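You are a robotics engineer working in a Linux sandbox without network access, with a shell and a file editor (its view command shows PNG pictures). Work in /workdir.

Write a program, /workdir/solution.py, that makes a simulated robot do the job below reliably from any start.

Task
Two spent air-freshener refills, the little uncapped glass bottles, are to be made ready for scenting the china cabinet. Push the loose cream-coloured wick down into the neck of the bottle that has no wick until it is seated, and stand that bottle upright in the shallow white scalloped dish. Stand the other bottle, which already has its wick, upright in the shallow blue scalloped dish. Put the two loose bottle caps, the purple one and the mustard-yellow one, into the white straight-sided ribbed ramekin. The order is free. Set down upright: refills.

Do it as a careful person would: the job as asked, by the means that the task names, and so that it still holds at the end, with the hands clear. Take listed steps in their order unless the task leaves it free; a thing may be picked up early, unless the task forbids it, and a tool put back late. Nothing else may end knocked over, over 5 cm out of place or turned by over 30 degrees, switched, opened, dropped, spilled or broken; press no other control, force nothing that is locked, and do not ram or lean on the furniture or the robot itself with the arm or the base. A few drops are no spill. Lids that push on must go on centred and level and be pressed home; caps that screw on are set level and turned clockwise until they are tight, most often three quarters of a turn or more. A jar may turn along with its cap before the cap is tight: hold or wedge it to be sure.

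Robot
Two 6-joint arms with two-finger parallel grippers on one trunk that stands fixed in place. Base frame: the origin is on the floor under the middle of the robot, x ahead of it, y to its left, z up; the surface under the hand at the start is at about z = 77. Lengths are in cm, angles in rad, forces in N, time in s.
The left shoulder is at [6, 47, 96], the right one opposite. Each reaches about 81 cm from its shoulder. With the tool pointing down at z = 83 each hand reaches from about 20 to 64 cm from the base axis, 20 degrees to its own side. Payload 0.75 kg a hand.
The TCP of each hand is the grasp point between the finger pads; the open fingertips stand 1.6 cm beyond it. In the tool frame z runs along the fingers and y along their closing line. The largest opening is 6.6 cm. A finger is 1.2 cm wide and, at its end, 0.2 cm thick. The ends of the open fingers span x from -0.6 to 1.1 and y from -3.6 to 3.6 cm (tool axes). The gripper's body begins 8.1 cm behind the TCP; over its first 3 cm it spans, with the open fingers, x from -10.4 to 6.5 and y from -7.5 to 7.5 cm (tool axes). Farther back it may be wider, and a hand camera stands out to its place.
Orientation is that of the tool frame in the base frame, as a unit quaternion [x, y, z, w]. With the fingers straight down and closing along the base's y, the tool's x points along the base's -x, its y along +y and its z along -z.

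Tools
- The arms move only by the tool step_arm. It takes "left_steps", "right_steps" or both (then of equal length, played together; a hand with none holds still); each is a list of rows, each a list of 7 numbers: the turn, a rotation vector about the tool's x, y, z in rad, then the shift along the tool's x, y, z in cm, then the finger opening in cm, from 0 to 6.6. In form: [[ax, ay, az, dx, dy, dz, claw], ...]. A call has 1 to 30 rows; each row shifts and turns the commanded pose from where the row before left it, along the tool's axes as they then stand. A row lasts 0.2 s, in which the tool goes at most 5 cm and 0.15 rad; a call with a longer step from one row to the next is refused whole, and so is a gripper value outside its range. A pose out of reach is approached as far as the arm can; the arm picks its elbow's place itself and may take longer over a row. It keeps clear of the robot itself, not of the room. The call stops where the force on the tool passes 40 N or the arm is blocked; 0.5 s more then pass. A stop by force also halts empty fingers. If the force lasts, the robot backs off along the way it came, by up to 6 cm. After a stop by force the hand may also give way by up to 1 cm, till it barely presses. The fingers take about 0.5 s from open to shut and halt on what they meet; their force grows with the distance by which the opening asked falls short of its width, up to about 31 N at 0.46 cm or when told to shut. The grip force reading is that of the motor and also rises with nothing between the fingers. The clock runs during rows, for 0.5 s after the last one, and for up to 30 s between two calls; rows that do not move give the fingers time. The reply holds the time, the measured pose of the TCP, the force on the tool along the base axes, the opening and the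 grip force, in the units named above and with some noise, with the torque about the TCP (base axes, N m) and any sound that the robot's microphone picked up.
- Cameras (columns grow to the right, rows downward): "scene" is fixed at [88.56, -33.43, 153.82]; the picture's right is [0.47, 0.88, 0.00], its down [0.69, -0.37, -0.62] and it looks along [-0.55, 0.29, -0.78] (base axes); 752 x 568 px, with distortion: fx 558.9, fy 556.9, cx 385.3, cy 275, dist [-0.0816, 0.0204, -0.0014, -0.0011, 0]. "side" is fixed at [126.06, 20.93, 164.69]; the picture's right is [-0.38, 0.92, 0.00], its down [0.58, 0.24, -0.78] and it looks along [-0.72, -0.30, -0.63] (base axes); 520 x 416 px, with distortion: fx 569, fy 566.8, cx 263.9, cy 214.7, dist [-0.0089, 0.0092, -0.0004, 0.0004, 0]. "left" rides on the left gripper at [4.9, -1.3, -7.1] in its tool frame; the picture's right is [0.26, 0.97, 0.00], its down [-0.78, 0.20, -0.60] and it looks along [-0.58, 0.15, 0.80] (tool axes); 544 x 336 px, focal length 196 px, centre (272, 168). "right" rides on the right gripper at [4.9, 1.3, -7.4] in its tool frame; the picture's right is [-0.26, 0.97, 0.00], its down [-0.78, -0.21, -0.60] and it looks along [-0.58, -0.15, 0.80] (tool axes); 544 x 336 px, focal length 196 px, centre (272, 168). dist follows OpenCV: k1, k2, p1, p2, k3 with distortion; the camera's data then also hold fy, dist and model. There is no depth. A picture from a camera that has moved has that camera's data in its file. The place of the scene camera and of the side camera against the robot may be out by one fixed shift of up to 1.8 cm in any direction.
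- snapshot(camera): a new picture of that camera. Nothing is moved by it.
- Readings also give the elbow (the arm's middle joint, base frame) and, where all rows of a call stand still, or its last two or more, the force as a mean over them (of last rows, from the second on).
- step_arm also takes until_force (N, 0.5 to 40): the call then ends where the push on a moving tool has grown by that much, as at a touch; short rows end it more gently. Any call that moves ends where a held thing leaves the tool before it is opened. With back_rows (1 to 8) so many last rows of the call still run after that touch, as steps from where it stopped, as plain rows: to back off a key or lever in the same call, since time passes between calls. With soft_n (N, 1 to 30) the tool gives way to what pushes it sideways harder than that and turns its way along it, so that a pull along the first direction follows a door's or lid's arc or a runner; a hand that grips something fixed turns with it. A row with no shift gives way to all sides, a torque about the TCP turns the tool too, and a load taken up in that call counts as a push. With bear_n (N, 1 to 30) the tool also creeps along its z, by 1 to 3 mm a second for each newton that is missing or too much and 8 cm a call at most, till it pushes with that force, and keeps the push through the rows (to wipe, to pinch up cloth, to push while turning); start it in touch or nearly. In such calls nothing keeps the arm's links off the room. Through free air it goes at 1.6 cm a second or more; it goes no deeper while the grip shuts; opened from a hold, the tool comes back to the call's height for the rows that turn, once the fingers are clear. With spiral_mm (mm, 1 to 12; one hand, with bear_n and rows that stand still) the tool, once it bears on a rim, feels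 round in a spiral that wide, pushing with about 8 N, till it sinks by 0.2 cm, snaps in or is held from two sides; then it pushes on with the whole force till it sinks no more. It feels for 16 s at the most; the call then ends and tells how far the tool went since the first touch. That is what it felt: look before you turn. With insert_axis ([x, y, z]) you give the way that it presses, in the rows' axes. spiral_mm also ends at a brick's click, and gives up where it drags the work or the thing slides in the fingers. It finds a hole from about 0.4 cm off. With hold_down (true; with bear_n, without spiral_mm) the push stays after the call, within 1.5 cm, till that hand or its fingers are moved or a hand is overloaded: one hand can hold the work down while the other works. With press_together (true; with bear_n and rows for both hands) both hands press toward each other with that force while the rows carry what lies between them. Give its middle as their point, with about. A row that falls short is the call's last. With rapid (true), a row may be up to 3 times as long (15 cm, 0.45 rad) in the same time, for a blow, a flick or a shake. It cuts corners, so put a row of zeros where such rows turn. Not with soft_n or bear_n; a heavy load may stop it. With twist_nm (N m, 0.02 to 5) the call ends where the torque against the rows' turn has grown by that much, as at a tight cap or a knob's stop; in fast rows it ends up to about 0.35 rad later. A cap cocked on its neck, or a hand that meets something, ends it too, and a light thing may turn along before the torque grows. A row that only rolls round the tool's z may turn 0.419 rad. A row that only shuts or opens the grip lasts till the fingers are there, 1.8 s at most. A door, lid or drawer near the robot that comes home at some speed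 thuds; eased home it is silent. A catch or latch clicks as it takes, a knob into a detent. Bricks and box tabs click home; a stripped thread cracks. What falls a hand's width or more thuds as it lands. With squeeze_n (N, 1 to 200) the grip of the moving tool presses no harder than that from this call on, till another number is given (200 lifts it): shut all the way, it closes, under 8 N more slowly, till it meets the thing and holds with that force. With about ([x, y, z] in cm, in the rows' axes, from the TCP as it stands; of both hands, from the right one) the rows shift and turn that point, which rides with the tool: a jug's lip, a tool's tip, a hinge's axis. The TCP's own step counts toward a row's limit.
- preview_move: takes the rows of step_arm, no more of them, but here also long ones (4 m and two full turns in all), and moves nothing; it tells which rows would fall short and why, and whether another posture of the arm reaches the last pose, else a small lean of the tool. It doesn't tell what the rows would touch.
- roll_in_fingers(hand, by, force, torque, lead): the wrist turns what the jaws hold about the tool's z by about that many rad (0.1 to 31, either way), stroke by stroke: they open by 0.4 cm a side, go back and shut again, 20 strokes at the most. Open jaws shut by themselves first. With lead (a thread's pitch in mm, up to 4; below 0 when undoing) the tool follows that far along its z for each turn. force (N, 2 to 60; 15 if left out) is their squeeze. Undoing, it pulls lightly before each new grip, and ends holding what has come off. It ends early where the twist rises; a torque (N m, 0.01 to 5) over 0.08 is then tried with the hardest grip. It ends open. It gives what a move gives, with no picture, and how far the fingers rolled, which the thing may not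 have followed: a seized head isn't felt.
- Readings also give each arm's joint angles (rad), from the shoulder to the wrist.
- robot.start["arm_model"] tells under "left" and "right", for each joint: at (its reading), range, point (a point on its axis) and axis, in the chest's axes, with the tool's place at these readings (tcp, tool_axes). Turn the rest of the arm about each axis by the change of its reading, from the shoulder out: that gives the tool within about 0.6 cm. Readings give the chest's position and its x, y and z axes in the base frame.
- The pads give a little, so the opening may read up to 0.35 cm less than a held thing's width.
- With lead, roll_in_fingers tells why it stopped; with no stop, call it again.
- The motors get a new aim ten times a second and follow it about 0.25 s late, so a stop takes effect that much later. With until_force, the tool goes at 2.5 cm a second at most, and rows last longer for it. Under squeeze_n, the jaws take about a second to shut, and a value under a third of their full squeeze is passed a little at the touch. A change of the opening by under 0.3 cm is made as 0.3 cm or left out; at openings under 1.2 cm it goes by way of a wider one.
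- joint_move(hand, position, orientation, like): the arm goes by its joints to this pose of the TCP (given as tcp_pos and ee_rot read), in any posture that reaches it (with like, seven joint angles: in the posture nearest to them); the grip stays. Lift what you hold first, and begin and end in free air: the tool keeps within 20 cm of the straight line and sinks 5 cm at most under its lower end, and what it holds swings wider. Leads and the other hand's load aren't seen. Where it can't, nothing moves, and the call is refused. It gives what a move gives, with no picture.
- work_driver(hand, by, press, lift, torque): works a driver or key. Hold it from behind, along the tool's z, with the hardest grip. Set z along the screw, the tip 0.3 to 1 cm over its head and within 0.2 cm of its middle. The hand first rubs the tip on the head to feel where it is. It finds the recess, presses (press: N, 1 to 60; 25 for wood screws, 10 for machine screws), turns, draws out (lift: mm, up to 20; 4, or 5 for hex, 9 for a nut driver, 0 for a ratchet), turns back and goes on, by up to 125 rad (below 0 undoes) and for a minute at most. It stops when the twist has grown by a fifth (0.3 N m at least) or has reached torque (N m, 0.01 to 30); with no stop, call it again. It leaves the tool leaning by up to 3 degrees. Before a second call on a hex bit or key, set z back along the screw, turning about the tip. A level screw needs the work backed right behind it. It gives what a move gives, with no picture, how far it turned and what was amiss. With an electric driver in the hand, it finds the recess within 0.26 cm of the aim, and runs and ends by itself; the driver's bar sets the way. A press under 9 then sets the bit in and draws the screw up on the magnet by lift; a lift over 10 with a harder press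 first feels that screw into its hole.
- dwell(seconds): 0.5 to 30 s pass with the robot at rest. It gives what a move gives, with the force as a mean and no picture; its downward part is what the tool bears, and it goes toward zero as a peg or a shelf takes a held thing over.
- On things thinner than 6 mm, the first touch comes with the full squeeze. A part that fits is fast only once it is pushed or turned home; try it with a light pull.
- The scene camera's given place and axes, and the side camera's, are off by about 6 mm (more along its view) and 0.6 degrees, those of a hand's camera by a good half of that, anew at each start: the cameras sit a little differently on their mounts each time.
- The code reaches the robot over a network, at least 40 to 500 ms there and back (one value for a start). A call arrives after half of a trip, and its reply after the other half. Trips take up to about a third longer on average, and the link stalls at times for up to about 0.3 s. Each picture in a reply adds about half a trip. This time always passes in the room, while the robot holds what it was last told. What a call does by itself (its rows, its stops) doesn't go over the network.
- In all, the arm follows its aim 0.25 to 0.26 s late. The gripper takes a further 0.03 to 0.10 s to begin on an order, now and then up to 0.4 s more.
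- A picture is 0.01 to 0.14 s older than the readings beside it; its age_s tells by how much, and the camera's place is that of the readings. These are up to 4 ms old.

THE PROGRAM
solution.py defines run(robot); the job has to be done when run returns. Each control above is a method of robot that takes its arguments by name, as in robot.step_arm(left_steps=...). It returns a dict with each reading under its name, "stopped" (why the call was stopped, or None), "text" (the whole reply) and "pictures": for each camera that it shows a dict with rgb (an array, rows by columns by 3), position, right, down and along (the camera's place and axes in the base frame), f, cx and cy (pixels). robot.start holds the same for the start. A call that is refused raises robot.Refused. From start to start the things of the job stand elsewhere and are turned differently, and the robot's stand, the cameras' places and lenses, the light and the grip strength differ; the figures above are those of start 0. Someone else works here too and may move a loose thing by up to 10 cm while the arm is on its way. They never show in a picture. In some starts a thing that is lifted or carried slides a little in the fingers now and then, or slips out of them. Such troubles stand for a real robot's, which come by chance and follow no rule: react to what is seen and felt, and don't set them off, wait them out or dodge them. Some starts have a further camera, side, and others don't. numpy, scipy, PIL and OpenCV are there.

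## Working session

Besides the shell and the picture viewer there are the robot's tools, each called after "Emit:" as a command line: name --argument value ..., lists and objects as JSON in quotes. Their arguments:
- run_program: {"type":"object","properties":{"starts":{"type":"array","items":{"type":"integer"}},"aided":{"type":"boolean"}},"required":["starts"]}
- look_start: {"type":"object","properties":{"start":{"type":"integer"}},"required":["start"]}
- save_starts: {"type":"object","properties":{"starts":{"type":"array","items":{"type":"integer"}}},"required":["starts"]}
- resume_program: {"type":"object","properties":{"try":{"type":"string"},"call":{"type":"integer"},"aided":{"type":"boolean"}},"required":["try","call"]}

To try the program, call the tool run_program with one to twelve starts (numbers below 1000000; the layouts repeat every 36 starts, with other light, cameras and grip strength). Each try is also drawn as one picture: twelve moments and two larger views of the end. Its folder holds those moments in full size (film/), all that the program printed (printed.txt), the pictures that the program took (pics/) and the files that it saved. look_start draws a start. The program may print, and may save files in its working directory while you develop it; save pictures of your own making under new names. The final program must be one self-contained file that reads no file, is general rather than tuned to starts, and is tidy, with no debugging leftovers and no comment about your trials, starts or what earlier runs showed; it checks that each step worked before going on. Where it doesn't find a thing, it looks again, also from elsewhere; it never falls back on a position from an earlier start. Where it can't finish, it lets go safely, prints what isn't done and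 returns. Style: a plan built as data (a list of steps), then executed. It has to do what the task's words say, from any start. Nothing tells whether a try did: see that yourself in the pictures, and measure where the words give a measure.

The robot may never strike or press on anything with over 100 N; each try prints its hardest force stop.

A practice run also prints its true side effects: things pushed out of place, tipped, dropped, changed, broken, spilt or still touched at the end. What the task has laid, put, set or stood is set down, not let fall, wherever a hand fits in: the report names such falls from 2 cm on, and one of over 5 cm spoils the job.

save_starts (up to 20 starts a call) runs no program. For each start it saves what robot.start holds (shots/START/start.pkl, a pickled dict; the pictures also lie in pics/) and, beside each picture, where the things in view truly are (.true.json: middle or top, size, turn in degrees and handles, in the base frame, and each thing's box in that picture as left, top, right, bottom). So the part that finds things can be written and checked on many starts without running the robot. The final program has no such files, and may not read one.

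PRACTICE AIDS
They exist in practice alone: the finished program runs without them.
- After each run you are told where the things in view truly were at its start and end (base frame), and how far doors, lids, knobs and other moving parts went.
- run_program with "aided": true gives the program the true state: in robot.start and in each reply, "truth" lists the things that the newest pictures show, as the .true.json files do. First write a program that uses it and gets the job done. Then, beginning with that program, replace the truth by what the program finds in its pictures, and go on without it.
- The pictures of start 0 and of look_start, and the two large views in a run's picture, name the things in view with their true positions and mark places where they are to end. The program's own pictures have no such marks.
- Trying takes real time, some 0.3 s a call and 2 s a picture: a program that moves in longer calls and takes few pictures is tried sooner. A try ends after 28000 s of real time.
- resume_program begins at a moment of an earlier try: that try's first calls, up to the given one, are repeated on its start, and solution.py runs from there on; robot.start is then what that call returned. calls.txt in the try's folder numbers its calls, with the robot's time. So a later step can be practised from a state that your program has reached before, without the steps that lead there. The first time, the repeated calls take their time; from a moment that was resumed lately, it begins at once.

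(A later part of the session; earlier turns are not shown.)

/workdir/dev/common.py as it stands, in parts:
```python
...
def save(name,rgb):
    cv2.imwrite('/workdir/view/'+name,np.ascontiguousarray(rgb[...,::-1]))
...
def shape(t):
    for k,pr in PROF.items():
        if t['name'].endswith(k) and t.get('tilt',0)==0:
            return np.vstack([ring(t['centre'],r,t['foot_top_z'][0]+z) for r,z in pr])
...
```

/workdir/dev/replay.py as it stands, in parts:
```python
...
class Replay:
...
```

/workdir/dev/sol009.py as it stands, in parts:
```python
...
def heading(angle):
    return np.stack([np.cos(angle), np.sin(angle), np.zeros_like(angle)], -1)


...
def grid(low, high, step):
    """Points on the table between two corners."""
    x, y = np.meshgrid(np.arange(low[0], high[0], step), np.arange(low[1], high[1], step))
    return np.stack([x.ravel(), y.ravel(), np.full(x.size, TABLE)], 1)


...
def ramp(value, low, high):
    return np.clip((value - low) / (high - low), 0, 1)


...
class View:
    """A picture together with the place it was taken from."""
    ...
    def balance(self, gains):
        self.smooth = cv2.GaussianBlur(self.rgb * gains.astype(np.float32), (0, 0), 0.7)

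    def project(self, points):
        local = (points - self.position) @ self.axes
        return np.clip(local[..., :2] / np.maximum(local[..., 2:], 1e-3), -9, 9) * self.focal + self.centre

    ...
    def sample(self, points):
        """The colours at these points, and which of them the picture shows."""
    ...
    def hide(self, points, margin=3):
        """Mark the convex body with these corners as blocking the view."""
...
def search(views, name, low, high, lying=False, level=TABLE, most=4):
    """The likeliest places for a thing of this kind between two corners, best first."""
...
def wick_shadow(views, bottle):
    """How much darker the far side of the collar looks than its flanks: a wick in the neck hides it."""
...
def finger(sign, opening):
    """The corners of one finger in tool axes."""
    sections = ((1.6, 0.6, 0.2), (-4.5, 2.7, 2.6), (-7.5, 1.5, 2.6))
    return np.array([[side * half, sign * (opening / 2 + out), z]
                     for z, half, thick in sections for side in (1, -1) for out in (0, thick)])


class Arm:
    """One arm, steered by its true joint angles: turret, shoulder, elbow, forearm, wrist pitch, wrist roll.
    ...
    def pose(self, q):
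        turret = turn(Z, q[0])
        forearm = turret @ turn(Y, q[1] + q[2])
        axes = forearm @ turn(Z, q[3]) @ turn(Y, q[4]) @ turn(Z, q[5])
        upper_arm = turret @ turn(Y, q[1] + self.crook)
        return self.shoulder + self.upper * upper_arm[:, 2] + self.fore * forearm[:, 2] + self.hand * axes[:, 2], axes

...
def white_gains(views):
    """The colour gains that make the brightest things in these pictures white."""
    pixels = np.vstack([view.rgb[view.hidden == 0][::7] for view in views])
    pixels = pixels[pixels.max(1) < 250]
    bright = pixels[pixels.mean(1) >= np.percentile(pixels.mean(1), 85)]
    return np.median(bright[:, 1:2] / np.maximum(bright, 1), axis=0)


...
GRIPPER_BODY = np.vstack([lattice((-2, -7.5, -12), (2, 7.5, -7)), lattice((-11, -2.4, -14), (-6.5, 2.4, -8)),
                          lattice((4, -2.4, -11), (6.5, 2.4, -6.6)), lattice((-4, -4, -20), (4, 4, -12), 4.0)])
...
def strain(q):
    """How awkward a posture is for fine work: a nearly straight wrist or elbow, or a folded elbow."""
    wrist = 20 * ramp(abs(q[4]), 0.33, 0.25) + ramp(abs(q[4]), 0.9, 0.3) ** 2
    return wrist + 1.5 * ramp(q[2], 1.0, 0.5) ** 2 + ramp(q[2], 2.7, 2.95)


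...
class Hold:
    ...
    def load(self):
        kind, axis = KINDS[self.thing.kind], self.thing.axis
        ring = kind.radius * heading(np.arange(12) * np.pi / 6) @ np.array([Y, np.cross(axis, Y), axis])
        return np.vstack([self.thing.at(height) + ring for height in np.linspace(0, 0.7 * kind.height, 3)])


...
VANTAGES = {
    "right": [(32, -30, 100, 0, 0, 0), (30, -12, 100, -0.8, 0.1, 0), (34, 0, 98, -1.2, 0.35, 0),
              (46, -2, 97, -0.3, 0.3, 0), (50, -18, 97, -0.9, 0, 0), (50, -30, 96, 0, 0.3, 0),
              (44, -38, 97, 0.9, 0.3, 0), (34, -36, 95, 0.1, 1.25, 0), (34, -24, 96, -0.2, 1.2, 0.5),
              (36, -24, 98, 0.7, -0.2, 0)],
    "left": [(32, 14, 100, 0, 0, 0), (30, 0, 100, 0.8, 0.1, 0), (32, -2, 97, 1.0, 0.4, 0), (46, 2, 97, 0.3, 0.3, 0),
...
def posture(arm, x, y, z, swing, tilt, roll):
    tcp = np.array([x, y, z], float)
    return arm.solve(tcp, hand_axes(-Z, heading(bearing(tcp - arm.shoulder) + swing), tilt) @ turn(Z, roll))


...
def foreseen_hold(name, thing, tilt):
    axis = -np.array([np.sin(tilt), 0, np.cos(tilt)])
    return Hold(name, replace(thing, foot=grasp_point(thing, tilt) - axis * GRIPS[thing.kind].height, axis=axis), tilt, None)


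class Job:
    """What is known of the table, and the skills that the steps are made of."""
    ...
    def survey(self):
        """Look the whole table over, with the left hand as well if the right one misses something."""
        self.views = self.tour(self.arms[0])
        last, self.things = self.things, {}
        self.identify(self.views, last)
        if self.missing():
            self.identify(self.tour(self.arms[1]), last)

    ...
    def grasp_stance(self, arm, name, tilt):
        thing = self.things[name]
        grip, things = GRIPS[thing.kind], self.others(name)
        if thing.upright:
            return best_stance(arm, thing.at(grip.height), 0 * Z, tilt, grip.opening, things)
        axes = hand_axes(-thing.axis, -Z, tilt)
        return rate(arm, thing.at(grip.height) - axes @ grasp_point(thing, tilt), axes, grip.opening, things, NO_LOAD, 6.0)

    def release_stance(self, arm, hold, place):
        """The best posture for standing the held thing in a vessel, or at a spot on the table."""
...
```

```bash
cd /workdir/dev; cat common.py | head -40; cat > v1.py <<'E'
import pickle,numpy as np,cv2
import sol009 as S
from common import save,tile
V=pickle.load(open('/tmp/w/009_start1_views.pkl','rb'))
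ims=[]
for c in (853,856,860,869,879):
    v=V[c]; p=v.project(v.held.foot).astype(int)
    print(c,p)
    crop=v.rgb[max(p[1]-50,0):p[1]+50,p[0]-60:p[0]+60]
    ims.append(cv2.resize(crop,None,fx=4,fy=4,interpolation=cv2.INTER_CUBIC))
ims.append(cv2.resize(V[860].rgb,(480,296)))
ims=[cv2.copyMakeBorder(i,0,400-i.shape[0],0,480-i.shape[1],0) for i in ims]
save('a.png',np.vstack([np.hstack(ims[:3]),np.hstack(ims[3:])]))
E
python v1.py; ls /workdir/view | head -50
```

```text
import pickle, json, os, numpy as np, cv2
def load(s):
    d=pickle.load(open(f'/workdir/shots/{s}/start.pkl','rb'))
    T={}
    for c in d['pictures']:
        p=f'/workdir/shots/{s}/pics/000_{c}.true.json'
        if os.path.exists(p):
            for t in json.load(open(p))['things']:
                T.setdefault(t['name'],t)
    return d,T
def truth(s,c):
    return {t['name']:t for t in json.load(open(f'/workdir/shots/{s}/pics/000_{c}.true.json'))['things']}
def save(name,rgb):
    cv2.imwrite('/workdir/view/'+name,np.ascontiguousarray(rgb[...,::-1]))
from scipy.spatial.transform import Rotation as Rot
from scipy.optimize import least_squares
def camR(c): 
    R=np.array([c['right'],c['down'],c['along']],float)
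    u,_,vt=np.linalg.svd(R); return u@vt
def proj(c,P,R=None,p=None):
    R=camR(c) if R is None else R; p=np.array(c['position']) if p is None else p
    q=(np.asarray(P,float)-p)@R.T
    x,y=q[...,0]/q[...,2],q[...,1]/q[...,2]
    if 'dist' in c:
        k1,k2,p1,p2,k3=c['dist']; r2=x*x+y*y; k=1+k1*r2+k2*r2**2+k3*r2**3
        x,y=x*k+2*p1*x*y+p2*(r2+2*x*x), y*k+p1*(r2+2*y*y)+2*p2*x*y
    return np.stack([c['f']*x+c['cx'],c.get('fy',c['f'])*y+c['cy']],-1)
def ring(c,r,z,n=48):
    a=np.linspace(0,2*np.pi,n,endpoint=False)
    return np.stack([c[0]+r*np.cos(a),c[1]+r*np.sin(a),z+0*a],-1)
PROF={'cap':[(1.25,0),(1.25,4)],'dish':[(3.8,0),(5.35,2.0)],'ramekin':[(4.2,0),(4.45,4.5)],'bottle':[(2.05,0),(2.05,3.8),(1.0,6.1)],'tub':[(4.7,0),(4.7,3.6)]}
def shape(t):
    for k,pr in PROF.items():
        if t['name'].endswith(k) and t.get('tilt',0)==0:
            return np.vstack([ring(t['centre'],r,t['foot_top_z'][0]+z) for r,z in pr])
def fitcam(c,things,prior=(1.0,0.1),verbose=False):
    H,W=c['rgb'].shape[:2]
    R0=camR(c);p0=np.array(c['position'])
    it=[(shape(t),np.array(t['box']),t['name']) for t in things if 'box' in t and shape(t) is not None]
    it=[i for i in it if ((i[0]-p0)@R0[2]).min()>3 and i[1][0]>-100 and i[1][2]<W+100 and i[1][1]>-100 and i[1][3]<H+100]
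853 [250  47]
856 [250  47]
860 [249  47]
869 [249  44]
879 [250  47]
a.png
r0.png
s0.png
scenes0.png
scenes1.png
scenes2.png
```

View /workdir/view/a.png

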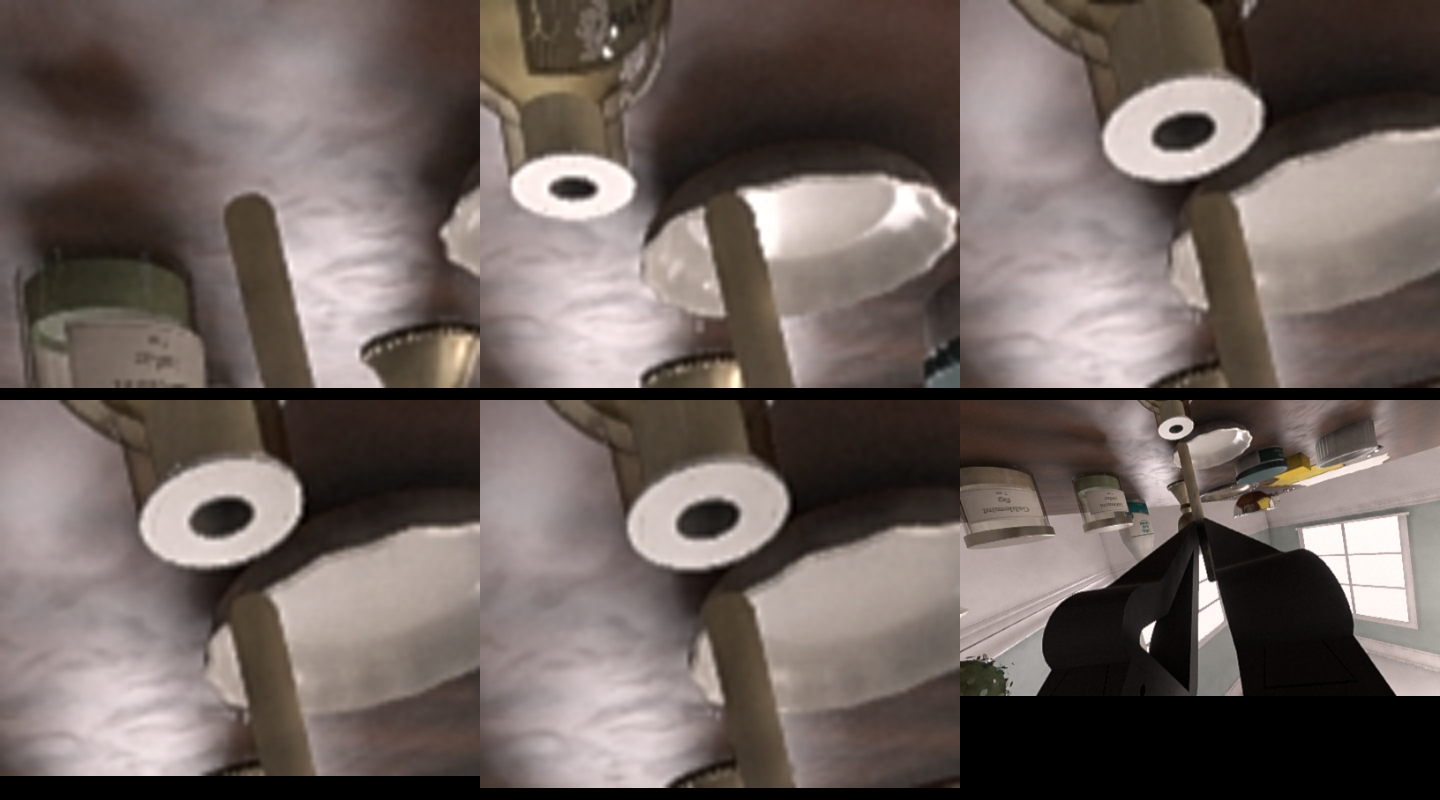

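```bash
cd /workdir/dev; cat /tmp/w/an1_5.txt | tail -2; cat > lv.py <<'E'
import pickle,numpy as np,cv2,sys,importlib
from common import save,tile
np.set_printoptions(suppress=True,precision=2,linewidth=220)
def loadviews(run,S,gains=None):
    class U(pickle.Unpickler):
        def find_class(s,m,n):
            if m.startswith('sol'): return getattr(S,n)
            return super().find_class(m,n)
    V=U(open(f'/tmp/w/{run}_views.pkl','rb')).load()
    return V
def ready(V,S,calls):
    out=[]
    for c in calls:
        v=V[c]
        if v.smooth is None:
            first=[w for w in V.values() if w.side==v.side][:10 if v.side=='right' else 7]
            v.balance(S.white_gains(first))
        out.append(v)
    return out
def surveyviews(V,S,end,side='right'):
    cs=[c for c in V if c<=end and V[c].side==side][-(10 if side=='right' else 7):]
    return ready(V,S,cs)
def crops(views,P,r=40,z=4,n=5):
    ims=[]
    for v in views:
        p=v.project(np.asarray(P,float)); im=cv2.getRectSubPix(v.rgb.astype(np.uint8),(2*r,2*r),(float(np.clip(p[0],-200,800)),float(np.clip(p[1],-200,600))))
        im=cv2.resize(im,None,fx=z,fy=z,interpolation=cv2.INTER_CUBIC); cv2.putText(im,str(v.call),(3,15),0,.5,(0,255,0),1); ims.append(im)
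    while len(ims)%n: ims.append(ims[0]*0)
    return np.vstack([np.hstack(ims[i:i+n]) for i in range(0,len(ims),n)])
E
cat > v2.py <<'E'
from lv import *
import sol009 as S
V=loadviews('009_start1',S)
print([ (c,V[c].side[0]) for c in V if 900<c<1040])
vs=surveyviews(V,S,945)
dish=S.search(vs,'blue dish',S.WORK_LOW,S.WORK_HIGH)[:1];print(dish)
for lev in (77,77.4,77.7):
    f=S.search(vs,'bottle',np.array([20,-4.]),np.array([30,6.]),level=lev)
    for b in f: print(lev,b,S.wick_shadow(vs,b))
save('a.png',crops(vs,[25,1.7,82],35,4))
E
python v2.py; grep -n -A9 "^971 survey" ../runs/009_start1/notes.txt; sed -n '/^1060/,$p' ../runs/009_start5/notes.txt | head -0; grep -n -B2 -A45 "best_way wicked bottle blue dish" ../runs/009_start5/notes.txt | cut -c1-150 | head -70
```

```text
[(904, 'r'), (913, 'r'), (916, 'r'), (919, 'r'), (922, 'r'), (925, 'r'), (928, 'r'), (931, 'r'), (936, 'r'), (939, 'r'), (944, 'r'), (949, 'l'), (952, 'l'), (955, 'l'), (958, 'l'), (961, 'l'), (966, 'l'), (971, 'l'), (979, 'r'), (982, 'r'), (985, 'r'), (988, 'r'), (991, 'r'), (994, 'r'), (997, 'r'), (1002, 'r'), (1005, 'r'), (1010, 'r'), (1015, 'l'), (1018, 'l'), (1021, 'l'), (1024, 'l'), (1027, 'l'), (1032, 'l'), (1037, 'l')]
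[Thing(kind='blue dish', foot=array([24.88,  1.49, 77.05]), axis=array([0., 0., 1.]), score=0.8737145337191494, proud=0.0)]
77 Thing(kind='bottle', foot=array([24.58,  1.75, 77.01]), axis=array([0., 0., 1.]), score=0.42876358032226564, proud=0.0) 0.33384400606155396
77 Thing(kind='bottle', foot=array([26.63, -0.86, 76.84]), axis=array([0., 0., 1.]), score=0.2955869303809272, proud=0.0) -0.09783065319061279
77.4 Thing(kind='bottle', foot=array([24.62,  1.32, 77.32]), axis=array([0., 0., 1.]), score=0.4291754150390625, proud=0.0) 0.3326757550239563
77.7 Thing(kind='bottle', foot=array([24.62,  0.93, 77.63]), axis=array([0., 0., 1.]), score=0.4330788056055705, proud=0.0) 0.339754194021225
329:971 survey  -> None 
330-      white dish: white dish[ 63.12 -18.54  76.91] sc 0.67
331-      blue dish: blue dish[24.88  1.49 77.05] sc 0.87
332-      ramekin: ramekin[52.34  7.89 77.12] sc 0.75
333-      purple cap: purple cap[ 26.13 -14.87  76.98] sc 0.91
334-      yellow cap: yellow cap[36.6   1.06 78.28][-0.57  0.82  0.  ] sc 0.87
335-      bare bottle: bottle[ 55.36 -31.58  76.94] sc 0.89
336-971 best_way TROUBLE the wicked bottle is not to be seen
337-1037 survey  -> None 
338-      white dish: white dish[ 63.11 -18.52  76.89] sc 0.68
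337-      bare bottle: bottle[ 32.01 -38.13  76.82] sc 0.91
338-      wick: wick[ 34.2  -23.5   77.43][-0.03  1.    0.  ] sc 0.98
339:883 best_way wicked bottle blue dish -> 18.68 right 1.00 
340-883 best_way wicked bottle [25.  0. 77.] -> 0.06 right 0.15 
341-883 best_way wicked bottle [25.  0. 77.] -> 0.06 right 0.15 
342-887 look_for  ->  wicked bottle: bottle[ 41.21 -13.23  76.45] sc 0.78 proud
343-897 lower  -> False left [-0.04 -0.02  0.05] Fz 5.7 
344-900       truth lavender refill bottle [41.1, -14.1, 81.9] 0
345-900 take right wicked bottle 0.15 84.95 -> None op 3.91 foot [ 0.31 -0.    2.95] q [0.77 0.57 1.6  0.   0.83 0.  ]
346-901       truth lavender refill bottle [25.3, -0.9, 84.9] 0
347-902       truth lavender refill bottle [25.2, -0.6, 84.3] 1
348-903       truth lavender refill bottle [25.2, -0.6, 83.7] 1
349-904       truth lavender refill bottle [25.2, -0.7, 83.2] 1
350-905       truth lavender refill bottle [25.2, -0.7, 82.5] 1
351-906       truth lavender refill bottle [25.2, -0.7, 82.1] 1
352-906 lower  -> False left [-0.01 -0.05 -0.02] Fz 5.2 
353-907       truth lavender refill bottle [25.2, -0.7, 81.4] 1
354-908       truth lavender refill bottle [25.2, -0.7, 81.0] 1
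355-909       truth lavender refill bottle [25.2, -0.6, 80.7] 1
356-910       truth lavender refill bottle [25.2, -0.7, 80.4] 1
357-912 lower  -> True left [0.01 0.05 0.54] Fz 8.2 
358-916 set_down  -> None 
359-920 look_for  ->  wicked bottle: bottle[25.19 -0.04 76.43] sc 0.77 proud
360:920 best_way wicked bottle blue dish -> 30.59 right 1.00 
361-920 best_way wicked bottle [24. -9. 77.] -> 0.21 right 0.15 
362-920 best_way wicked bottle [24. -9. 77.] -> 0.21 right 0.15 
363-924 look_for  ->  wicked bottle: bottle[25.19 -0.03 76.38] sc 0.77 proud
364-934 lower  -> False left [ 0.04  0.02 -0.07] Fz 4.8 
365-937       truth lavender refill bottle [25.4, -0.7, 82.0] 1
366-937 take right wicked bottle 0.15 84.88 -> None op 3.86 foot [0.46 0.   2.86] q [1.18 0.63 1.49 0.   0.88 0.  ]
367-938       truth lavender refill bottle [24.0, -9.7, 84.8] 1
368-939       truth lavender refill bottle [24.2, -9.7, 84.3] 1
369-940       truth lavender refill bottle [24.1, -9.7, 83.8] 1
370-941       truth lavender refill bottle [24.0, -9.7, 83.2] 1
371-942       truth lavender refill bottle [24.0, -9.6, 82.5] 0
372-943       truth lavender refill bottle [24.0, -9.6, 82.0] 0
373-943 lower  -> False left [-0.    0.   -0.06] Fz 5.2 
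374-944       truth lavender refill bottle [24.0, -9.6, 81.3] 0
375-945       truth lavender refill bottle [24.0, -9.6, 80.9] 0
376-947       truth lavender refill bottle [24.0, -9.7, 80.4] 0
377-948       truth lavender refill bottle [24.0, -9.7, 80.1] 0
378-949 lower  -> True left [0.   0.04 0.62] Fz 10.0 
379-953 set_down  -> None 
380-957 look_for  ->  wicked bottle: bottle[24.14 -9.06 76.37] sc 0.77 proud
381:957 best_way wicked bottle blue dish -> 30.86 right 1.00 
382-957 best_way wicked bottle [25.  0. 77.] -> 0.23 right 0.15 
383-957 best_way wicked bottle [25.  0. 77.] -> 0.23 right 0.15 
384-961 look_for  ->  wicked bottle: bottle[24.17 -9.06 76.33] sc 0.75 proud
385-971 lower  -> False left [ 0.05  0.08 -0.05] Fz 5.6 
386-974       truth lavender refill bottle [24.3, -9.8, 81.9] 1
387-974 take right wicked bottle 0.15 84.83 -> None op 3.82 foot [0.4  0.   2.81] q [ 1.12  0.41  1.91 -0.01  0.68  0.  ]
388-975       truth lavender refill bottle [25.3, -0.9, 85.2] 4
389-976       truth lavender refill bottle [25.2, -0.7, 84.5] 4
390-977       truth lavender refill bottle [25.1, -0.8, 83.9] 4
391-978       truth lavender refill bottle [25.1, -0.7, 83.2] 4
392-979       truth lavender refill bottle [25.1, -0.7, 82.6] 4
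393-980       truth lavender refill bottle [25.1, -0.8, 82.1] 4
394-980 lower  -> False left [-0.05 -0.04 -0.17] Fz 4.6 
395-981       truth lavender refill bottle [25.1, -0.7, 81.5] 4
396-983       truth lavender refill bottle [25.2, -0.7, 81.0] 4
397-984       truth lavender refill bottle [25.2, -0.7, 80.7] 4
398-986       truth lavender refill bottle [25.2, -0.8, 80.2] 4
399-987 lower  -> True left [0.12 0.17 0.46] Fz 6.3 
400-988       truth lavender refill bottle [25.4, -0.3, 80.0] 0
401-991 set_down  -> None 
402-995 look_for  ->  wicked bottle: bottle[25.35  0.37 76.4 ] sc 0.76 proud
403-1060 calibrate  -> None [-0.    0.17  0.03  0.23  1.43 -1.65] [-0.29 -0.13  0.17]
404-1060 survey  -> None 
405-      white dish: white dish[ 63.35 -16.99  76.91] sc 0.66
406-      blue dish: blue dish[65.48 -2.54 78.41] sc 0.56
```

View /workdir/view/a.png

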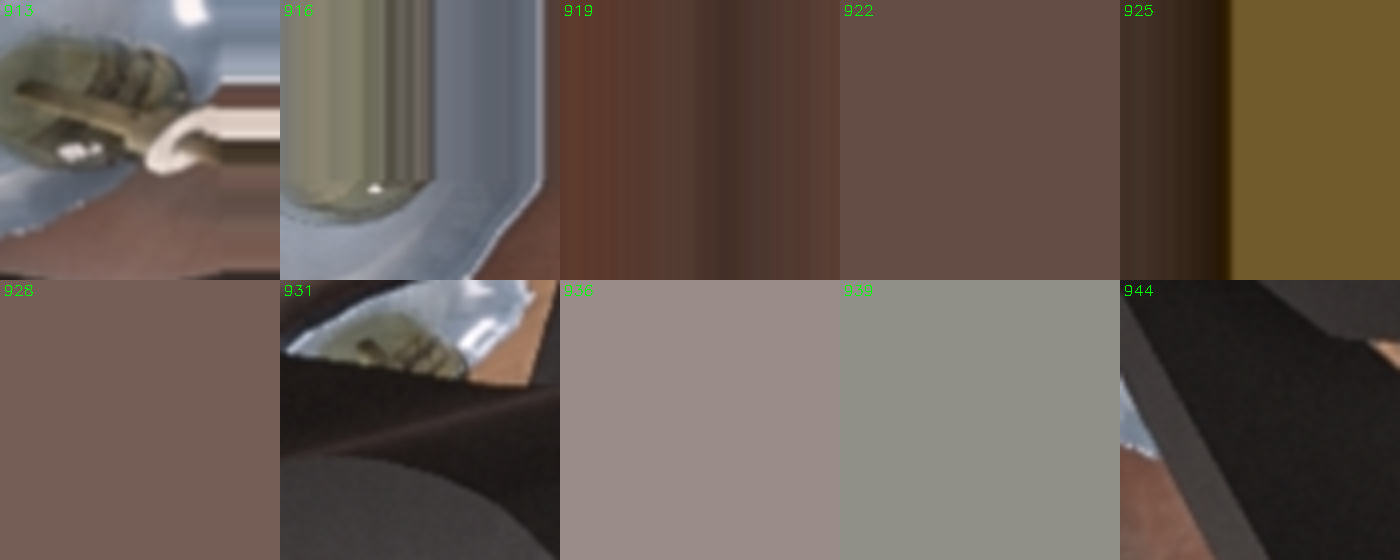

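```bash
cd /workdir/runs; head -12 009_start5/notes.txt; sed -n '403,414p' 009_start5/notes.txt; grep -c . /tmp/w/an1_5.txt; tail -1 /tmp/w/an1_5.txt
```

```text
36 calibrate  -> None [ 0.   -0.21  0.2   3.43 -1.99  2.14] [ 0.35  0.21 -0.43]
36 survey  -> None 
      white dish: white dish[ 63.26 -16.87  76.99] sc 0.68
      blue dish: blue dish[29.14 12.56 77.15] sc 0.93
      ramekin: ramekin[40.38 -0.69 77.36] sc 0.80
      purple cap: purple cap[ 22.92 -17.68  76.91] sc 0.94
      yellow cap: yellow cap[ 49.59 -30.89  77.03] sc 0.94
      wicked bottle: bottle[ 41.02 -13.26  76.87] sc 0.86 proud
      bare bottle: bottle[ 32.04 -38.15  76.79] sc 0.88
      wick: wick[ 34.19 -23.49  77.39][-0.02  1.    0.  ] sc 0.99
36 best_way purple cap ramekin -> 2.59 right 0.15 
40 look_for  ->  purple cap: purple cap[ 22.76 -17.92  77.56] sc 0.89
1060 calibrate  -> None [-0.    0.17  0.03  0.23  1.43 -1.65] [-0.29 -0.13  0.17]
1060 survey  -> None 
      white dish: white dish[ 63.35 -16.99  76.91] sc 0.66
      blue dish: blue dish[65.48 -2.54 78.41] sc 0.56
      ramekin: ramekin[40.33 -0.67 77.33] sc 0.70
      purple cap: purple cap[ 23.42 -17.6   77.07] sc 0.96
      yellow cap: yellow cap[ 50.45 -31.4   77.05] sc 0.83
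      bare bottle: bottle[ 32.02 -38.13  76.84] sc 0.93
      wick: wick[ 34.21 -23.51  77.39][-0.03  1.    0.  ] sc 0.99
1060 best_way TROUBLE the wicked bottle is not to be seen
1126 survey  -> None 
      white dish: white dish[ 63.31 -16.96  76.93] sc 0.67
0
```

```bash
cd /workdir/dev; sleep 60; tail -2 /tmp/w/an1_5.txt; ps aux | grep an1 | head -2; cat > t5.py <<'E'
from replay import *
import sol009 as S, pickle
R=Replay('009_start5')
print(R.start['chest position'],R.start['arm_model']['left']['point'][1],R.start['arm_model']['right']['point'][1])
J=S.Job(R); J.survey()
for arm in J.arms:
    for tilt in S.TILTS:
        h=S.foreseen_hold('wicked bottle',J.things['wicked bottle'],tilt)
        a,b=J.grasp_stance(arm,'wicked bottle',tilt),J.release_stance(arm,h,'blue dish')
        print(arm.side,tilt,a.cost,a.q,b.cost,b.q)
E
python t5.py
```

```text
agent     2918  0.0  0.0   7696  3316 ?        S    02:43   0:00 timeout 900 python an1.py 009_start5
[-0.0, -0.0, 96.01] [6.0, 47.0, 0.0] [6.0, -47.0, 0.0]Traceback (most recent call last):
  File "/workdir/dev/t5.py", line 5, in <module>
    J=S.Job(R); J.survey()
                ~~~~~~~~^^
  File "/workdir/dev/sol009.py", line 1359, in g
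    try: r = f(*a, **k)
             ~^^^^^^^^^
  File "/workdir/dev/sol009.py", line 896, in survey
    self.views = self.tour(self.arms[0])
                 ~~~~~~~~~^^^^^^^^^^^^^^
  File "/workdir/dev/sol009.py", line 891, in tour
    arm.calibrate(views)
    ~~~~~~~~~~~~~^^^^^^^
  File "/workdir/dev/sol009.py", line 1362, in g
    _R[0].note(name, _fmt(tuple(a[1:])) if args else '', '->', _fmt(r), after(a, r) if after else '')
    ^^^^^^^^^^
AttributeError: 'NoneType' object has no attribute 'note'
```

```bash
cd /workdir/dev; cat p1_vision.py p2_arm.py p3_plan.py p4_job.py > sol.py; sed -i 's/import sol009 as S/import sol as S/' t5.py; sleep 120; python t5.py;  tail -2 /tmp/w/an1_5.txt
```

```text
[-0.0, -0.0, 96.01] [6.0, 47.0, 0.0] [6.0, -47.0, 0.0]
right 0.15 0.0401470109788205 [ 0.77  0.59  1.62 -0.    0.78  0.  ] inf None
right 0.35 0.4134999142926314 [ 0.86  0.55  1.75 -0.39  0.61  0.98] 0.42353873476457726 [ 1.2   0.98  0.87 -0.    0.94  0.  ]
right 0.55 0.5186351384488621 [ 0.57  0.58  1.76  0.81  0.7  -1.7 ] 0.407937323262182 [ 1.28  0.9   1.08 -0.42  0.72  0.79]
right 0.7 0.4873248215376982 [ 0.52  0.6   1.81  1.08  0.73 -1.98] 0.5418039024832675 [ 1.04  0.95  1.05  0.76  0.83 -1.35]
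right 0.85 0.3969651558708779 [ 1.03  0.59  1.93 -1.48  0.7   2.27] 0.5842298338528773 [ 1.39  0.94  1.14 -1.04  0.78  1.61]
right 1.0 1.6840283380818621 [ 1.03  0.61  2.05  1.23 -0.75 -0.55] 0.8324898326941885 [ 1.42  0.96  1.21 -1.31  0.8   1.87]
left 0.15 inf None 0.30137684851889257 [-0.98  0.39  1.95 -0.    0.65  0.  ]
left 0.35 inf None 0.7535261644432933 [-1.11  0.37  2.02  0.51  0.57 -1.28]
left 0.55 inf None 0.8109416235575295 [-1.21  0.4   2.06  0.92  0.64 -1.88]
left 0.7 2.161634980928487 [-1.11  1.07  0.83  0.41  0.61 -0.63] 0.7605548583861337 [-1.27  0.43  2.11  1.19  0.7  -2.18]
left 0.85 1.5501014625418437 [-1.19  1.13  0.78  0.87  0.73 -1.26] 0.6344453004896143 [-0.66  0.44  2.22  1.56 -0.72 -0.67]
left 1.0 3.176843870641307 [-1.21  1.12  0.9   1.2   0.68 -1.59] 0.7553214148432006 [-0.65  0.48  2.32  1.17 -0.82 -0.38]

480.7967269420624
```

```bash
cd /workdir/dev; grep -E "survey|blue dish:" ../runs/009_start5/notes.txt | paste - - | cut -c1-100; cat > v3.py <<'E'
from lv import *
import sol as S
V=loadviews('009_start5',S)
a=surveyviews(V,S,36); b=surveyviews(V,S,883)
for vs in (a,b):
    print([v.call for v in vs]); print(S.search(vs,'blue dish',S.WORK_LOW,S.WORK_HIGH)[:3])
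save('a.png',np.vstack([crops(a,[29.2,12.5,79],70,2),crops(b,[29.2,12.5,79],70,2)]))
E
python v3.py
```

```text
36 survey  -> None 	      blue dish: blue dish[29.14 12.56 77.15] sc 0.93
86 survey  -> None 	      blue dish: blue dish[65.45 -2.49 78.42] sc 0.58
176 survey  -> None 	      blue dish: blue dish[65.41 -2.59 78.48] sc 0.58
265 survey  -> None 	      blue dish: blue dish[65.5  -2.47 78.41] sc 0.59
354 survey  -> None 	      blue dish: blue dish[65.44 -2.6  78.46] sc 0.59
441 survey  -> None 	      blue dish: blue dish[65.5  -2.23 78.35] sc 0.59
530 survey  -> None 	      blue dish: blue dish[65.49 -2.46 78.4 ] sc 0.60
619 survey  -> None 	      blue dish: blue dish[65.42 -2.57 78.47] sc 0.58
707 survey  -> None 	      blue dish: blue dish[65.55 -2.22 78.32] sc 0.59
794 survey  -> None 	      blue dish: blue dish[65.45 -2.64 78.48] sc 0.61
883 survey  -> None 	      blue dish: blue dish[65.51 -2.6  78.42] sc 0.57
1060 survey  -> None 	      blue dish: blue dish[65.48 -2.54 78.41] sc 0.56
1126 survey  -> None 	      blue dish: blue dish[65.5  -2.61 78.42] sc 0.57
1192 survey  -> None 	      blue dish: blue dish[65.46 -2.55 78.44] sc 0.58
1258 survey  -> None 	      blue dish: blue dish[29.61 13.21 76.49] sc 0.63
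1324 survey  -> None 	      blue dish: blue dish[65.47 -2.58 78.45] sc 0.57
1428 survey  -> None 	      blue dish: blue dish[65.44 -2.49 78.43] sc 0.55
1557 survey  -> None 	      blue dish: blue dish[65.5  -2.38 78.38] sc 0.58
1661 survey  -> None 	      blue dish: blue dish[65.43 -2.29 78.35] sc 0.57
1734 survey  -> None 	      blue dish: blue dish[65.47 -2.53 78.42] sc 0.57
1807 survey  -> None 	      blue dish: blue dish[65.45 -2.53 78.45] sc 0.58
1895 survey  -> None 	      blue dish: blue dish[29.55 13.13 76.48] sc 0.59
2006 survey  -> None 	      blue dish: blue dish[65.5  -2.64 78.44] sc 0.58
[5, 8, 11, 14, 17, 20, 23, 28, 31, 36]
[Thing(kind='blue dish', foot=array([29.14, 12.56, 77.15]), axis=array([0., 0., 1.]), score=0.9339961575137243, proud=0.0), Thing(kind='blue dish', foot=array([65.4 , -2.49, 78.47]), axis=array([0., 0., 1.]), score=0.5542183079787396, proud=0.0), Thing(kind='blue dish', foot=array([79.71,  8.31, 77.05]), axis=array([0., 0., 1.]), score=0.2595003104757735, proud=0.0)]
[852, 855, 858, 861, 864, 867, 870, 875, 878, 883]
[Thing(kind='blue dish', foot=array([65.51, -2.6 , 78.42]), axis=array([0., 0., 1.]), score=0.5668348240890395, proud=0.0), Thing(kind='blue dish', foot=array([29.05, 12.4 , 77.43]), axis=array([0., 0., 1.]), score=0.49696385065714516, proud=0.0)]
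```

View /workdir/view/a.png

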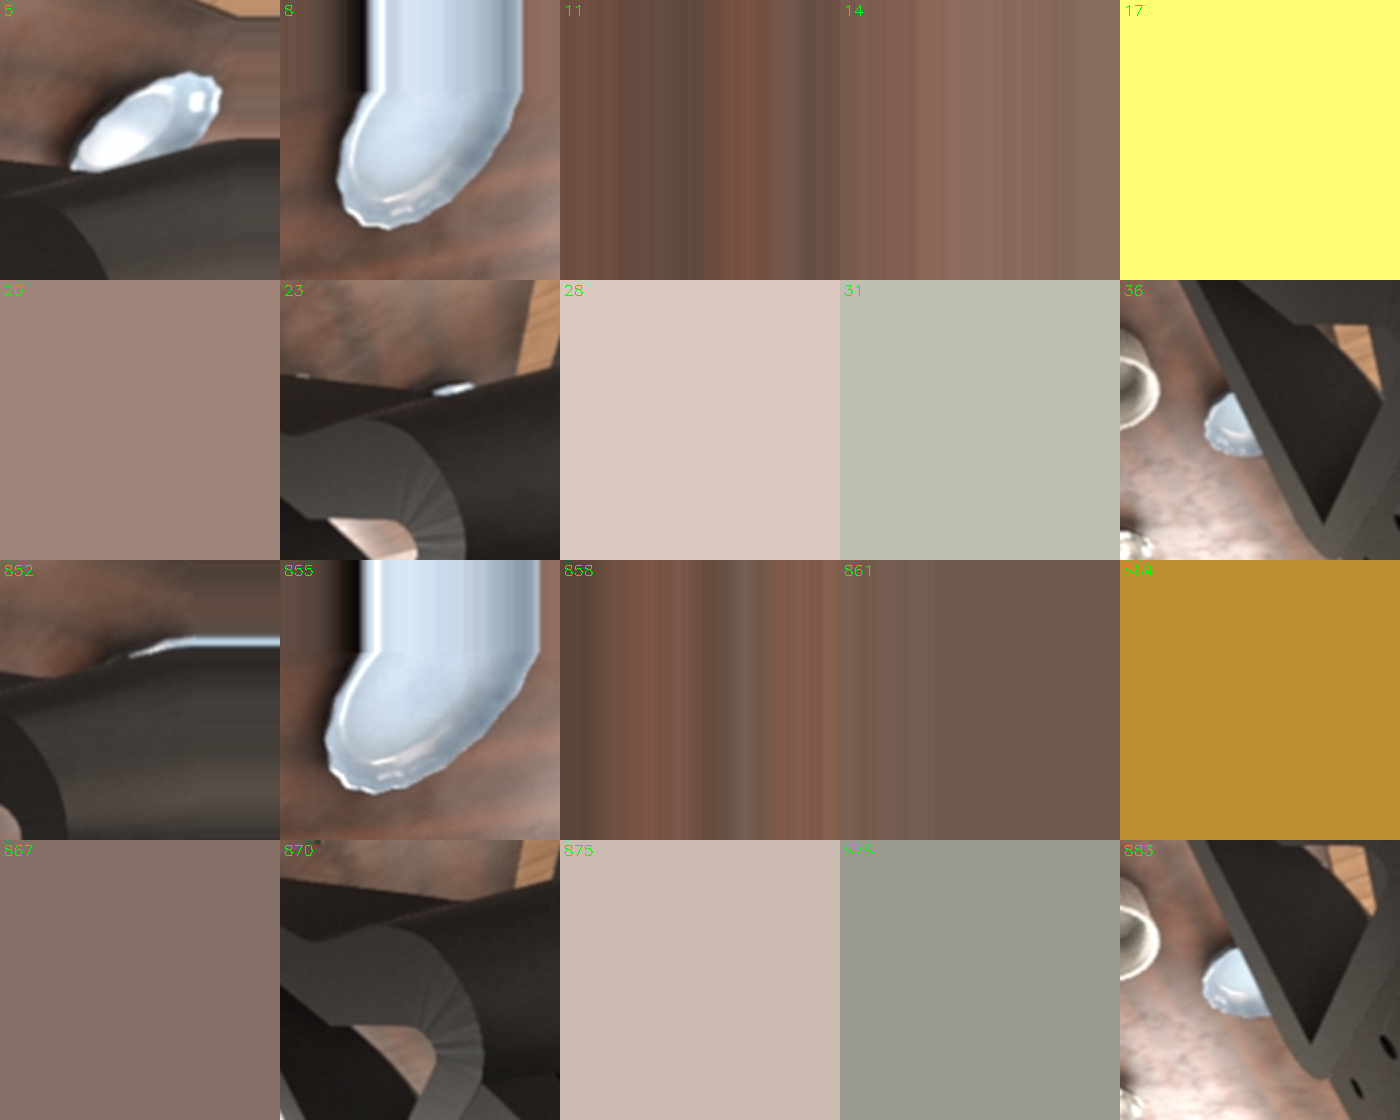

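```bash
cd /workdir/dev; cat > cov.py <<'E'
from replay import *
import sol as S, pickle, cv2, itertools
from common import load
start,_=load(1)
class Rb: pass
rb=Rb(); rb.start=start
def fake(arm,q):
    tcp,ax=arm.pose(q)
    s=arm.sign
    pos=np.array([4.9,1.3*s,-7.4]); C=np.array([[-0.26*s,0.97,0],[-0.78,-0.21*s,-0.6],[-0.58,-0.15*s,0.8]])
    W=C@ax.T
    v=S.View(dict(rgb=np.zeros((336,544,3)),position=tcp+ax@pos,right=W[0],down=W[1],along=W[2],f=196,cx=272,cy=168))
    for sg in (1,-1): v.hide(tcp+S.finger(sg,6.6)@ax.T,margin=6)
    return v
P=S.grid((18,-50),(84,24),2.0); shape=(37,33)
def quality(v):
    q=0
    for h in (1,6):
        p=P+S.Z*h
        seen=np.mean([v.sample(p+o)[1] for o in S.heading(np.arange(4)*np.pi/2)*2.5],0)
        d=v.position-p; dist=np.linalg.norm(d,axis=1)
        q=q+seen**2*S.ramp(dist,50,34)*S.ramp(d[:,2]/dist,0.35,0.6)/2
    return q
def show(c):
    c=c.reshape(shape)
    for j in range(shape[0]-1,-1,-2): print('%4d '%(-50+2*j)+''.join('%2d'%round(x) for x in c[j]))
    print('     '+''.join('%-10d'%x for x in range(18,84,10)))
if __name__=='__main__':
    arm=S.Arm(rb,'right')
    Q=[quality(fake(arm,S.posture(arm,*v))) for v in S.VANTAGES['right']]
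    print([round(q.sum()) for q in Q]); base=sum(Q); show(base)
    core=S.ramp(P[:,0],84,74)*S.ramp(P[:,1],-52,-40)*S.ramp(P[:,1],26,16)*S.ramp(P[:,0]-P[:,1]*-1.0,95,80)
    cands=[]
    for x,y,z,sw,t in itertools.product(range(22,60,6),range(-46,12,7),(99,104),(-1.2,-0.6,0,0.6,1.2),(-0.3,0,0.3)):
        q=S.posture(arm,x,y,z,sw,t,0)
        if q is None or S.strain(q)>0.8: continue
        tcp,ax=arm.pose(q)
        if (tcp+S.GRIPPER_BODY@ax.T)[:,0].min()<14: continue
        cands.append(((x,y,z,sw,t,0),quality(fake(arm,q))))
    print(len(cands)); pickle.dump((cands,core,Q),open('/tmp/w/cands.pkl','wb'))
    def cost(c): return (core*np.exp(-0.8*c)).sum()
    for k in range(5):
        v,q=min(cands,key=lambda c:cost(base+c[1])); base=base+q; print(v,cost(base))
        if k in (2,4): show(base)
E
python cov.py
```

```text
[251, 271, 241, 238, 267, 217, 244, 5, 58, 287]
  22  0 0 0 0 0 0 0 0 0 0 0 1 1 1 1 1 1 1 0 0 0 0 0 0 0 0 0 0 0 0 0 0 0
  18  0 0 0 0 0 0 0 0 0 0 0 1 1 2 2 2 1 1 0 0 0 0 0 0 0 0 0 0 0 0 0 0 0
  14  0 0 0 0 0 0 1 1 1 1 0 1 2 2 2 2 1 1 0 0 0 0 1 1 1 0 0 0 0 0 0 0 0
  10  0 0 0 0 0 1 1 1 1 1 1 1 2 2 2 2 1 1 1 0 1 1 1 1 1 1 1 0 0 0 0 0 0
   6  0 0 0 0 0 1 1 1 1 1 2 2 2 2 2 2 2 2 1 1 1 1 1 1 1 1 1 0 0 0 0 0 0
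   2  0 0 0 0 0 1 1 1 2 2 2 2 2 2 3 2 3 2 2 2 3 3 2 2 1 1 1 0 0 0 0 0 0
  -2  0 0 0 1 0 1 1 1 2 3 2 2 2 2 3 3 4 4 4 4 3 3 2 1 1 1 0 0 0 0 0 0 0
  -6  0 0 1 1 1 1 1 2 3 3 3 3 3 3 3 4 5 5 5 4 3 2 1 1 0 0 0 0 0 0 0 0 0
 -10  0 1 1 1 2 2 2 2 3 3 3 3 3 3 4 5 6 6 5 4 3 2 1 1 0 0 0 0 0 0 0 0 0
 -14  0 0 1 1 2 3 3 3 3 3 3 3 3 3 4 6 6 6 5 4 3 2 2 1 1 1 0 0 0 0 0 0 0
 -18  1 1 1 2 3 4 3 3 3 3 3 3 4 4 4 5 5 6 5 5 4 4 3 2 2 2 2 1 1 1 1 0 0
 -22  1 1 1 2 4 4 5 5 5 4 5 5 4 4 4 5 5 5 5 5 5 4 4 4 3 2 2 2 1 1 1 1 0
 -26  0 0 1 2 3 4 4 5 5 5 5 5 5 5 5 5 5 5 5 5 5 4 4 3 3 2 2 2 1 1 1 1 0
 -30  0 0 0 1 2 3 3 4 4 5 5 6 5 5 5 5 5 5 4 4 4 4 3 3 3 2 2 2 1 1 1 1 0
 -34  0 0 0 1 1 2 2 3 3 4 4 5 5 4 4 4 4 4 3 3 3 3 3 3 2 2 2 1 1 1 0 0 0
 -38  0 0 0 0 1 1 2 2 2 2 3 3 3 3 4 4 3 3 3 3 3 3 3 2 2 2 1 1 1 0 0 0 0
 -42  0 0 0 0 0 0 1 2 2 2 2 2 2 2 2 2 3 3 3 3 3 2 2 2 2 1 1 1 1 0 0 0 0
 -46  0 0 0 0 0 0 0 1 1 2 2 2 2 2 1 1 1 1 2 2 2 2 2 2 2 1 1 1 0 0 0 0 0
 -50  0 0 0 0 0 0 0 0 1 1 1 1 1 1 1 1 1 1 1 1 2 2 2 2 1 1 1 1 0 0 0 0 0
     18        28        38        48        58        68        78        
1107
(34, -4, 99, 1.2, -0.3, 0) 323.0354917429521
(58, -18, 99, 0, 0.3, 0) 276.53174775044437
(28, -18, 99, -0.6, -0.3, 0) 231.49435702561263
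  22  0 0 1 1 1 1 1 1 1 0 0 1 1 1 1 1 1 1 0 0 0 0 0 0 0 0 0 0 0 0 0 0 0
  18  1 1 1 1 1 1 1 1 1 1 0 1 1 2 2 2 1 1 1 0 0 0 0 0 0 0 0 0 0 0 0 0 0
  14  1 1 1 1 1 1 2 2 2 1 1 1 2 2 2 2 1 1 1 1 1 1 1 1 1 1 0 0 0 0 0 0 0
  10  1 1 1 1 1 2 2 2 2 2 1 1 2 2 2 2 2 2 2 2 2 2 2 1 1 1 1 0 0 0 0 0 0
   6  1 2 1 1 1 2 2 2 2 2 2 2 2 2 2 2 3 3 3 3 3 3 2 2 2 1 1 0 0 0 0 0 0
   2  1 1 1 2 1 2 2 2 3 3 3 3 2 2 4 3 4 4 4 4 5 4 4 3 2 1 1 1 0 0 0 0 0
  -2  1 1 1 1 1 2 2 2 3 4 3 3 3 3 4 4 5 6 6 6 5 5 4 3 2 1 1 1 1 1 1 0 0
  -6  1 1 2 1 1 2 2 3 4 4 4 4 4 5 5 6 7 7 7 6 5 4 3 2 1 1 1 1 1 1 1 1 0
 -10  1 2 2 2 2 3 3 4 4 5 5 5 5 5 6 6 8 7 6 5 5 4 3 2 1 1 1 1 1 1 1 1 1
 -14  2 2 3 3 4 4 5 5 5 5 5 5 4 4 5 7 7 7 6 5 5 4 3 3 2 2 1 1 1 1 1 1 1
 -18  3 3 3 4 5 6 5 5 5 5 4 4 5 5 5 6 6 6 6 5 5 5 4 3 3 3 3 2 2 2 1 1 1
 -22  2 2 3 3 5 6 6 6 6 5 6 6 5 5 5 6 6 6 6 6 5 5 5 5 4 3 3 3 2 2 1 1 0
 -26  1 1 2 3 4 5 5 5 5 5 5 6 5 5 5 5 5 5 5 5 5 5 5 4 4 3 3 3 2 2 1 1 0
 -30  1 1 1 2 3 4 4 4 5 5 5 6 5 5 5 5 5 5 4 4 4 4 4 4 4 3 3 3 2 2 1 1 0
 -34  1 1 1 2 2 3 3 3 4 4 4 5 5 4 4 4 4 4 3 3 3 3 3 4 3 3 3 2 2 1 1 1 0
 -38  1 1 1 1 1 2 3 3 3 3 3 3 3 3 4 4 3 3 3 3 3 3 3 3 3 3 2 2 1 1 1 1 0
 -42  1 1 1 1 1 1 2 3 3 3 2 2 2 2 2 2 3 3 3 3 3 2 2 2 2 2 2 2 1 1 1 0 0
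 -46  0 1 1 1 1 1 1 1 2 2 2 2 2 2 1 1 1 1 2 2 2 2 2 2 2 1 1 1 1 1 0 0 0
 -50  0 0 0 0 0 0 1 1 1 2 2 1 1 1 1 1 1 1 1 1 2 2 2 2 1 1 1 1 0 0 0 0 0
     18        28        38        48        58        68        78        
(46, -4, 99, 0.6, 0.3, 0) 195.02277544305497
(40, -4, 99, 1.2, 0.3, 0) 168.40893553325196
  22  1 1 1 1 1 1 1 1 1 1 1 1 1 2 2 2 1 1 1 1 1 1 0 0 0 0 0 0 0 0 0 0 0
  18  1 1 1 1 1 1 2 2 2 1 1 1 2 2 3 2 2 2 2 1 1 1 1 1 1 1 0 0 0 0 0 0 0
  14  1 1 1 2 2 2 3 3 3 2 2 2 3 3 3 3 3 3 3 2 3 2 2 2 1 1 0 0 0 0 0 0 0
  10  1 2 2 2 3 3 4 4 4 3 3 3 3 4 4 4 4 4 4 4 4 3 3 2 1 1 1 0 0 0 0 0 0
   6  1 2 2 2 2 3 4 4 4 4 4 4 4 4 4 4 5 5 5 5 5 4 4 3 2 1 1 1 1 0 0 0 0
   2  1 1 2 2 2 3 3 4 4 5 5 5 4 4 6 5 6 6 6 6 6 6 5 4 3 2 1 1 1 1 1 1 0
  -2  2 2 2 2 2 3 3 4 4 5 4 4 4 5 6 6 6 7 7 7 7 6 5 4 3 2 2 1 1 1 1 1 1
  -6  2 2 3 2 2 2 3 3 4 4 4 4 4 5 6 7 7 7 8 7 6 5 4 3 2 2 2 2 2 1 1 1 1
 -10  2 2 3 2 3 3 3 4 4 5 5 5 5 5 6 6 8 7 6 6 5 4 3 3 2 2 2 2 1 1 1 1 1
 -14  2 2 3 3 4 4 5 5 5 5 5 5 4 4 5 7 7 7 6 5 5 4 3 3 2 2 1 1 1 1 1 1 1
 -18  3 3 3 4 5 6 5 5 5 5 4 4 5 5 5 6 6 6 6 5 5 5 4 3 3 3 3 2 2 2 1 1 1
 -22  2 2 3 3 5 6 6 6 6 5 6 6 5 5 5 6 6 6 6 6 5 5 5 5 4 3 3 3 2 2 1 1 0
 -26  1 1 2 3 4 5 5 5 5 5 5 6 5 5 5 5 5 5 5 5 5 5 5 4 4 3 3 3 2 2 1 1 0
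 -30  1 1 1 2 3 4 4 4 5 5 5 6 5 5 5 5 5 5 4 4 4 4 4 4 4 3 3 3 2 2 1 1 0
 -34  1 1 1 2 2 3 3 3 4 4 4 5 5 4 4 4 4 4 3 3 3 3 3 4 3 3 3 2 2 1 1 1 0
 -38  1 1 1 1 1 2 3 3 3 3 3 3 3 3 4 4 3 3 3 3 3 3 3 3 3 3 2 2 1 1 1 1 0
 -42  1 1 1 1 1 1 2 3 3 3 2 2 2 2 2 2 3 3 3 3 3 2 2 2 2 2 2 2 1 1 1 0 0
 -46  0 1 1 1 1 1 1 1 2 2 2 2 2 2 1 1 1 1 2 2 2 2 2 2 2 1 1 1 1 1 0 0 0
 -50  0 0 0 0 0 0 1 1 1 2 2 1 1 1 1 1 1 1 1 1 2 2 2 2 1 1 1 1 0 0 0 0 0
     18        28        38        48        58        68        78        
```

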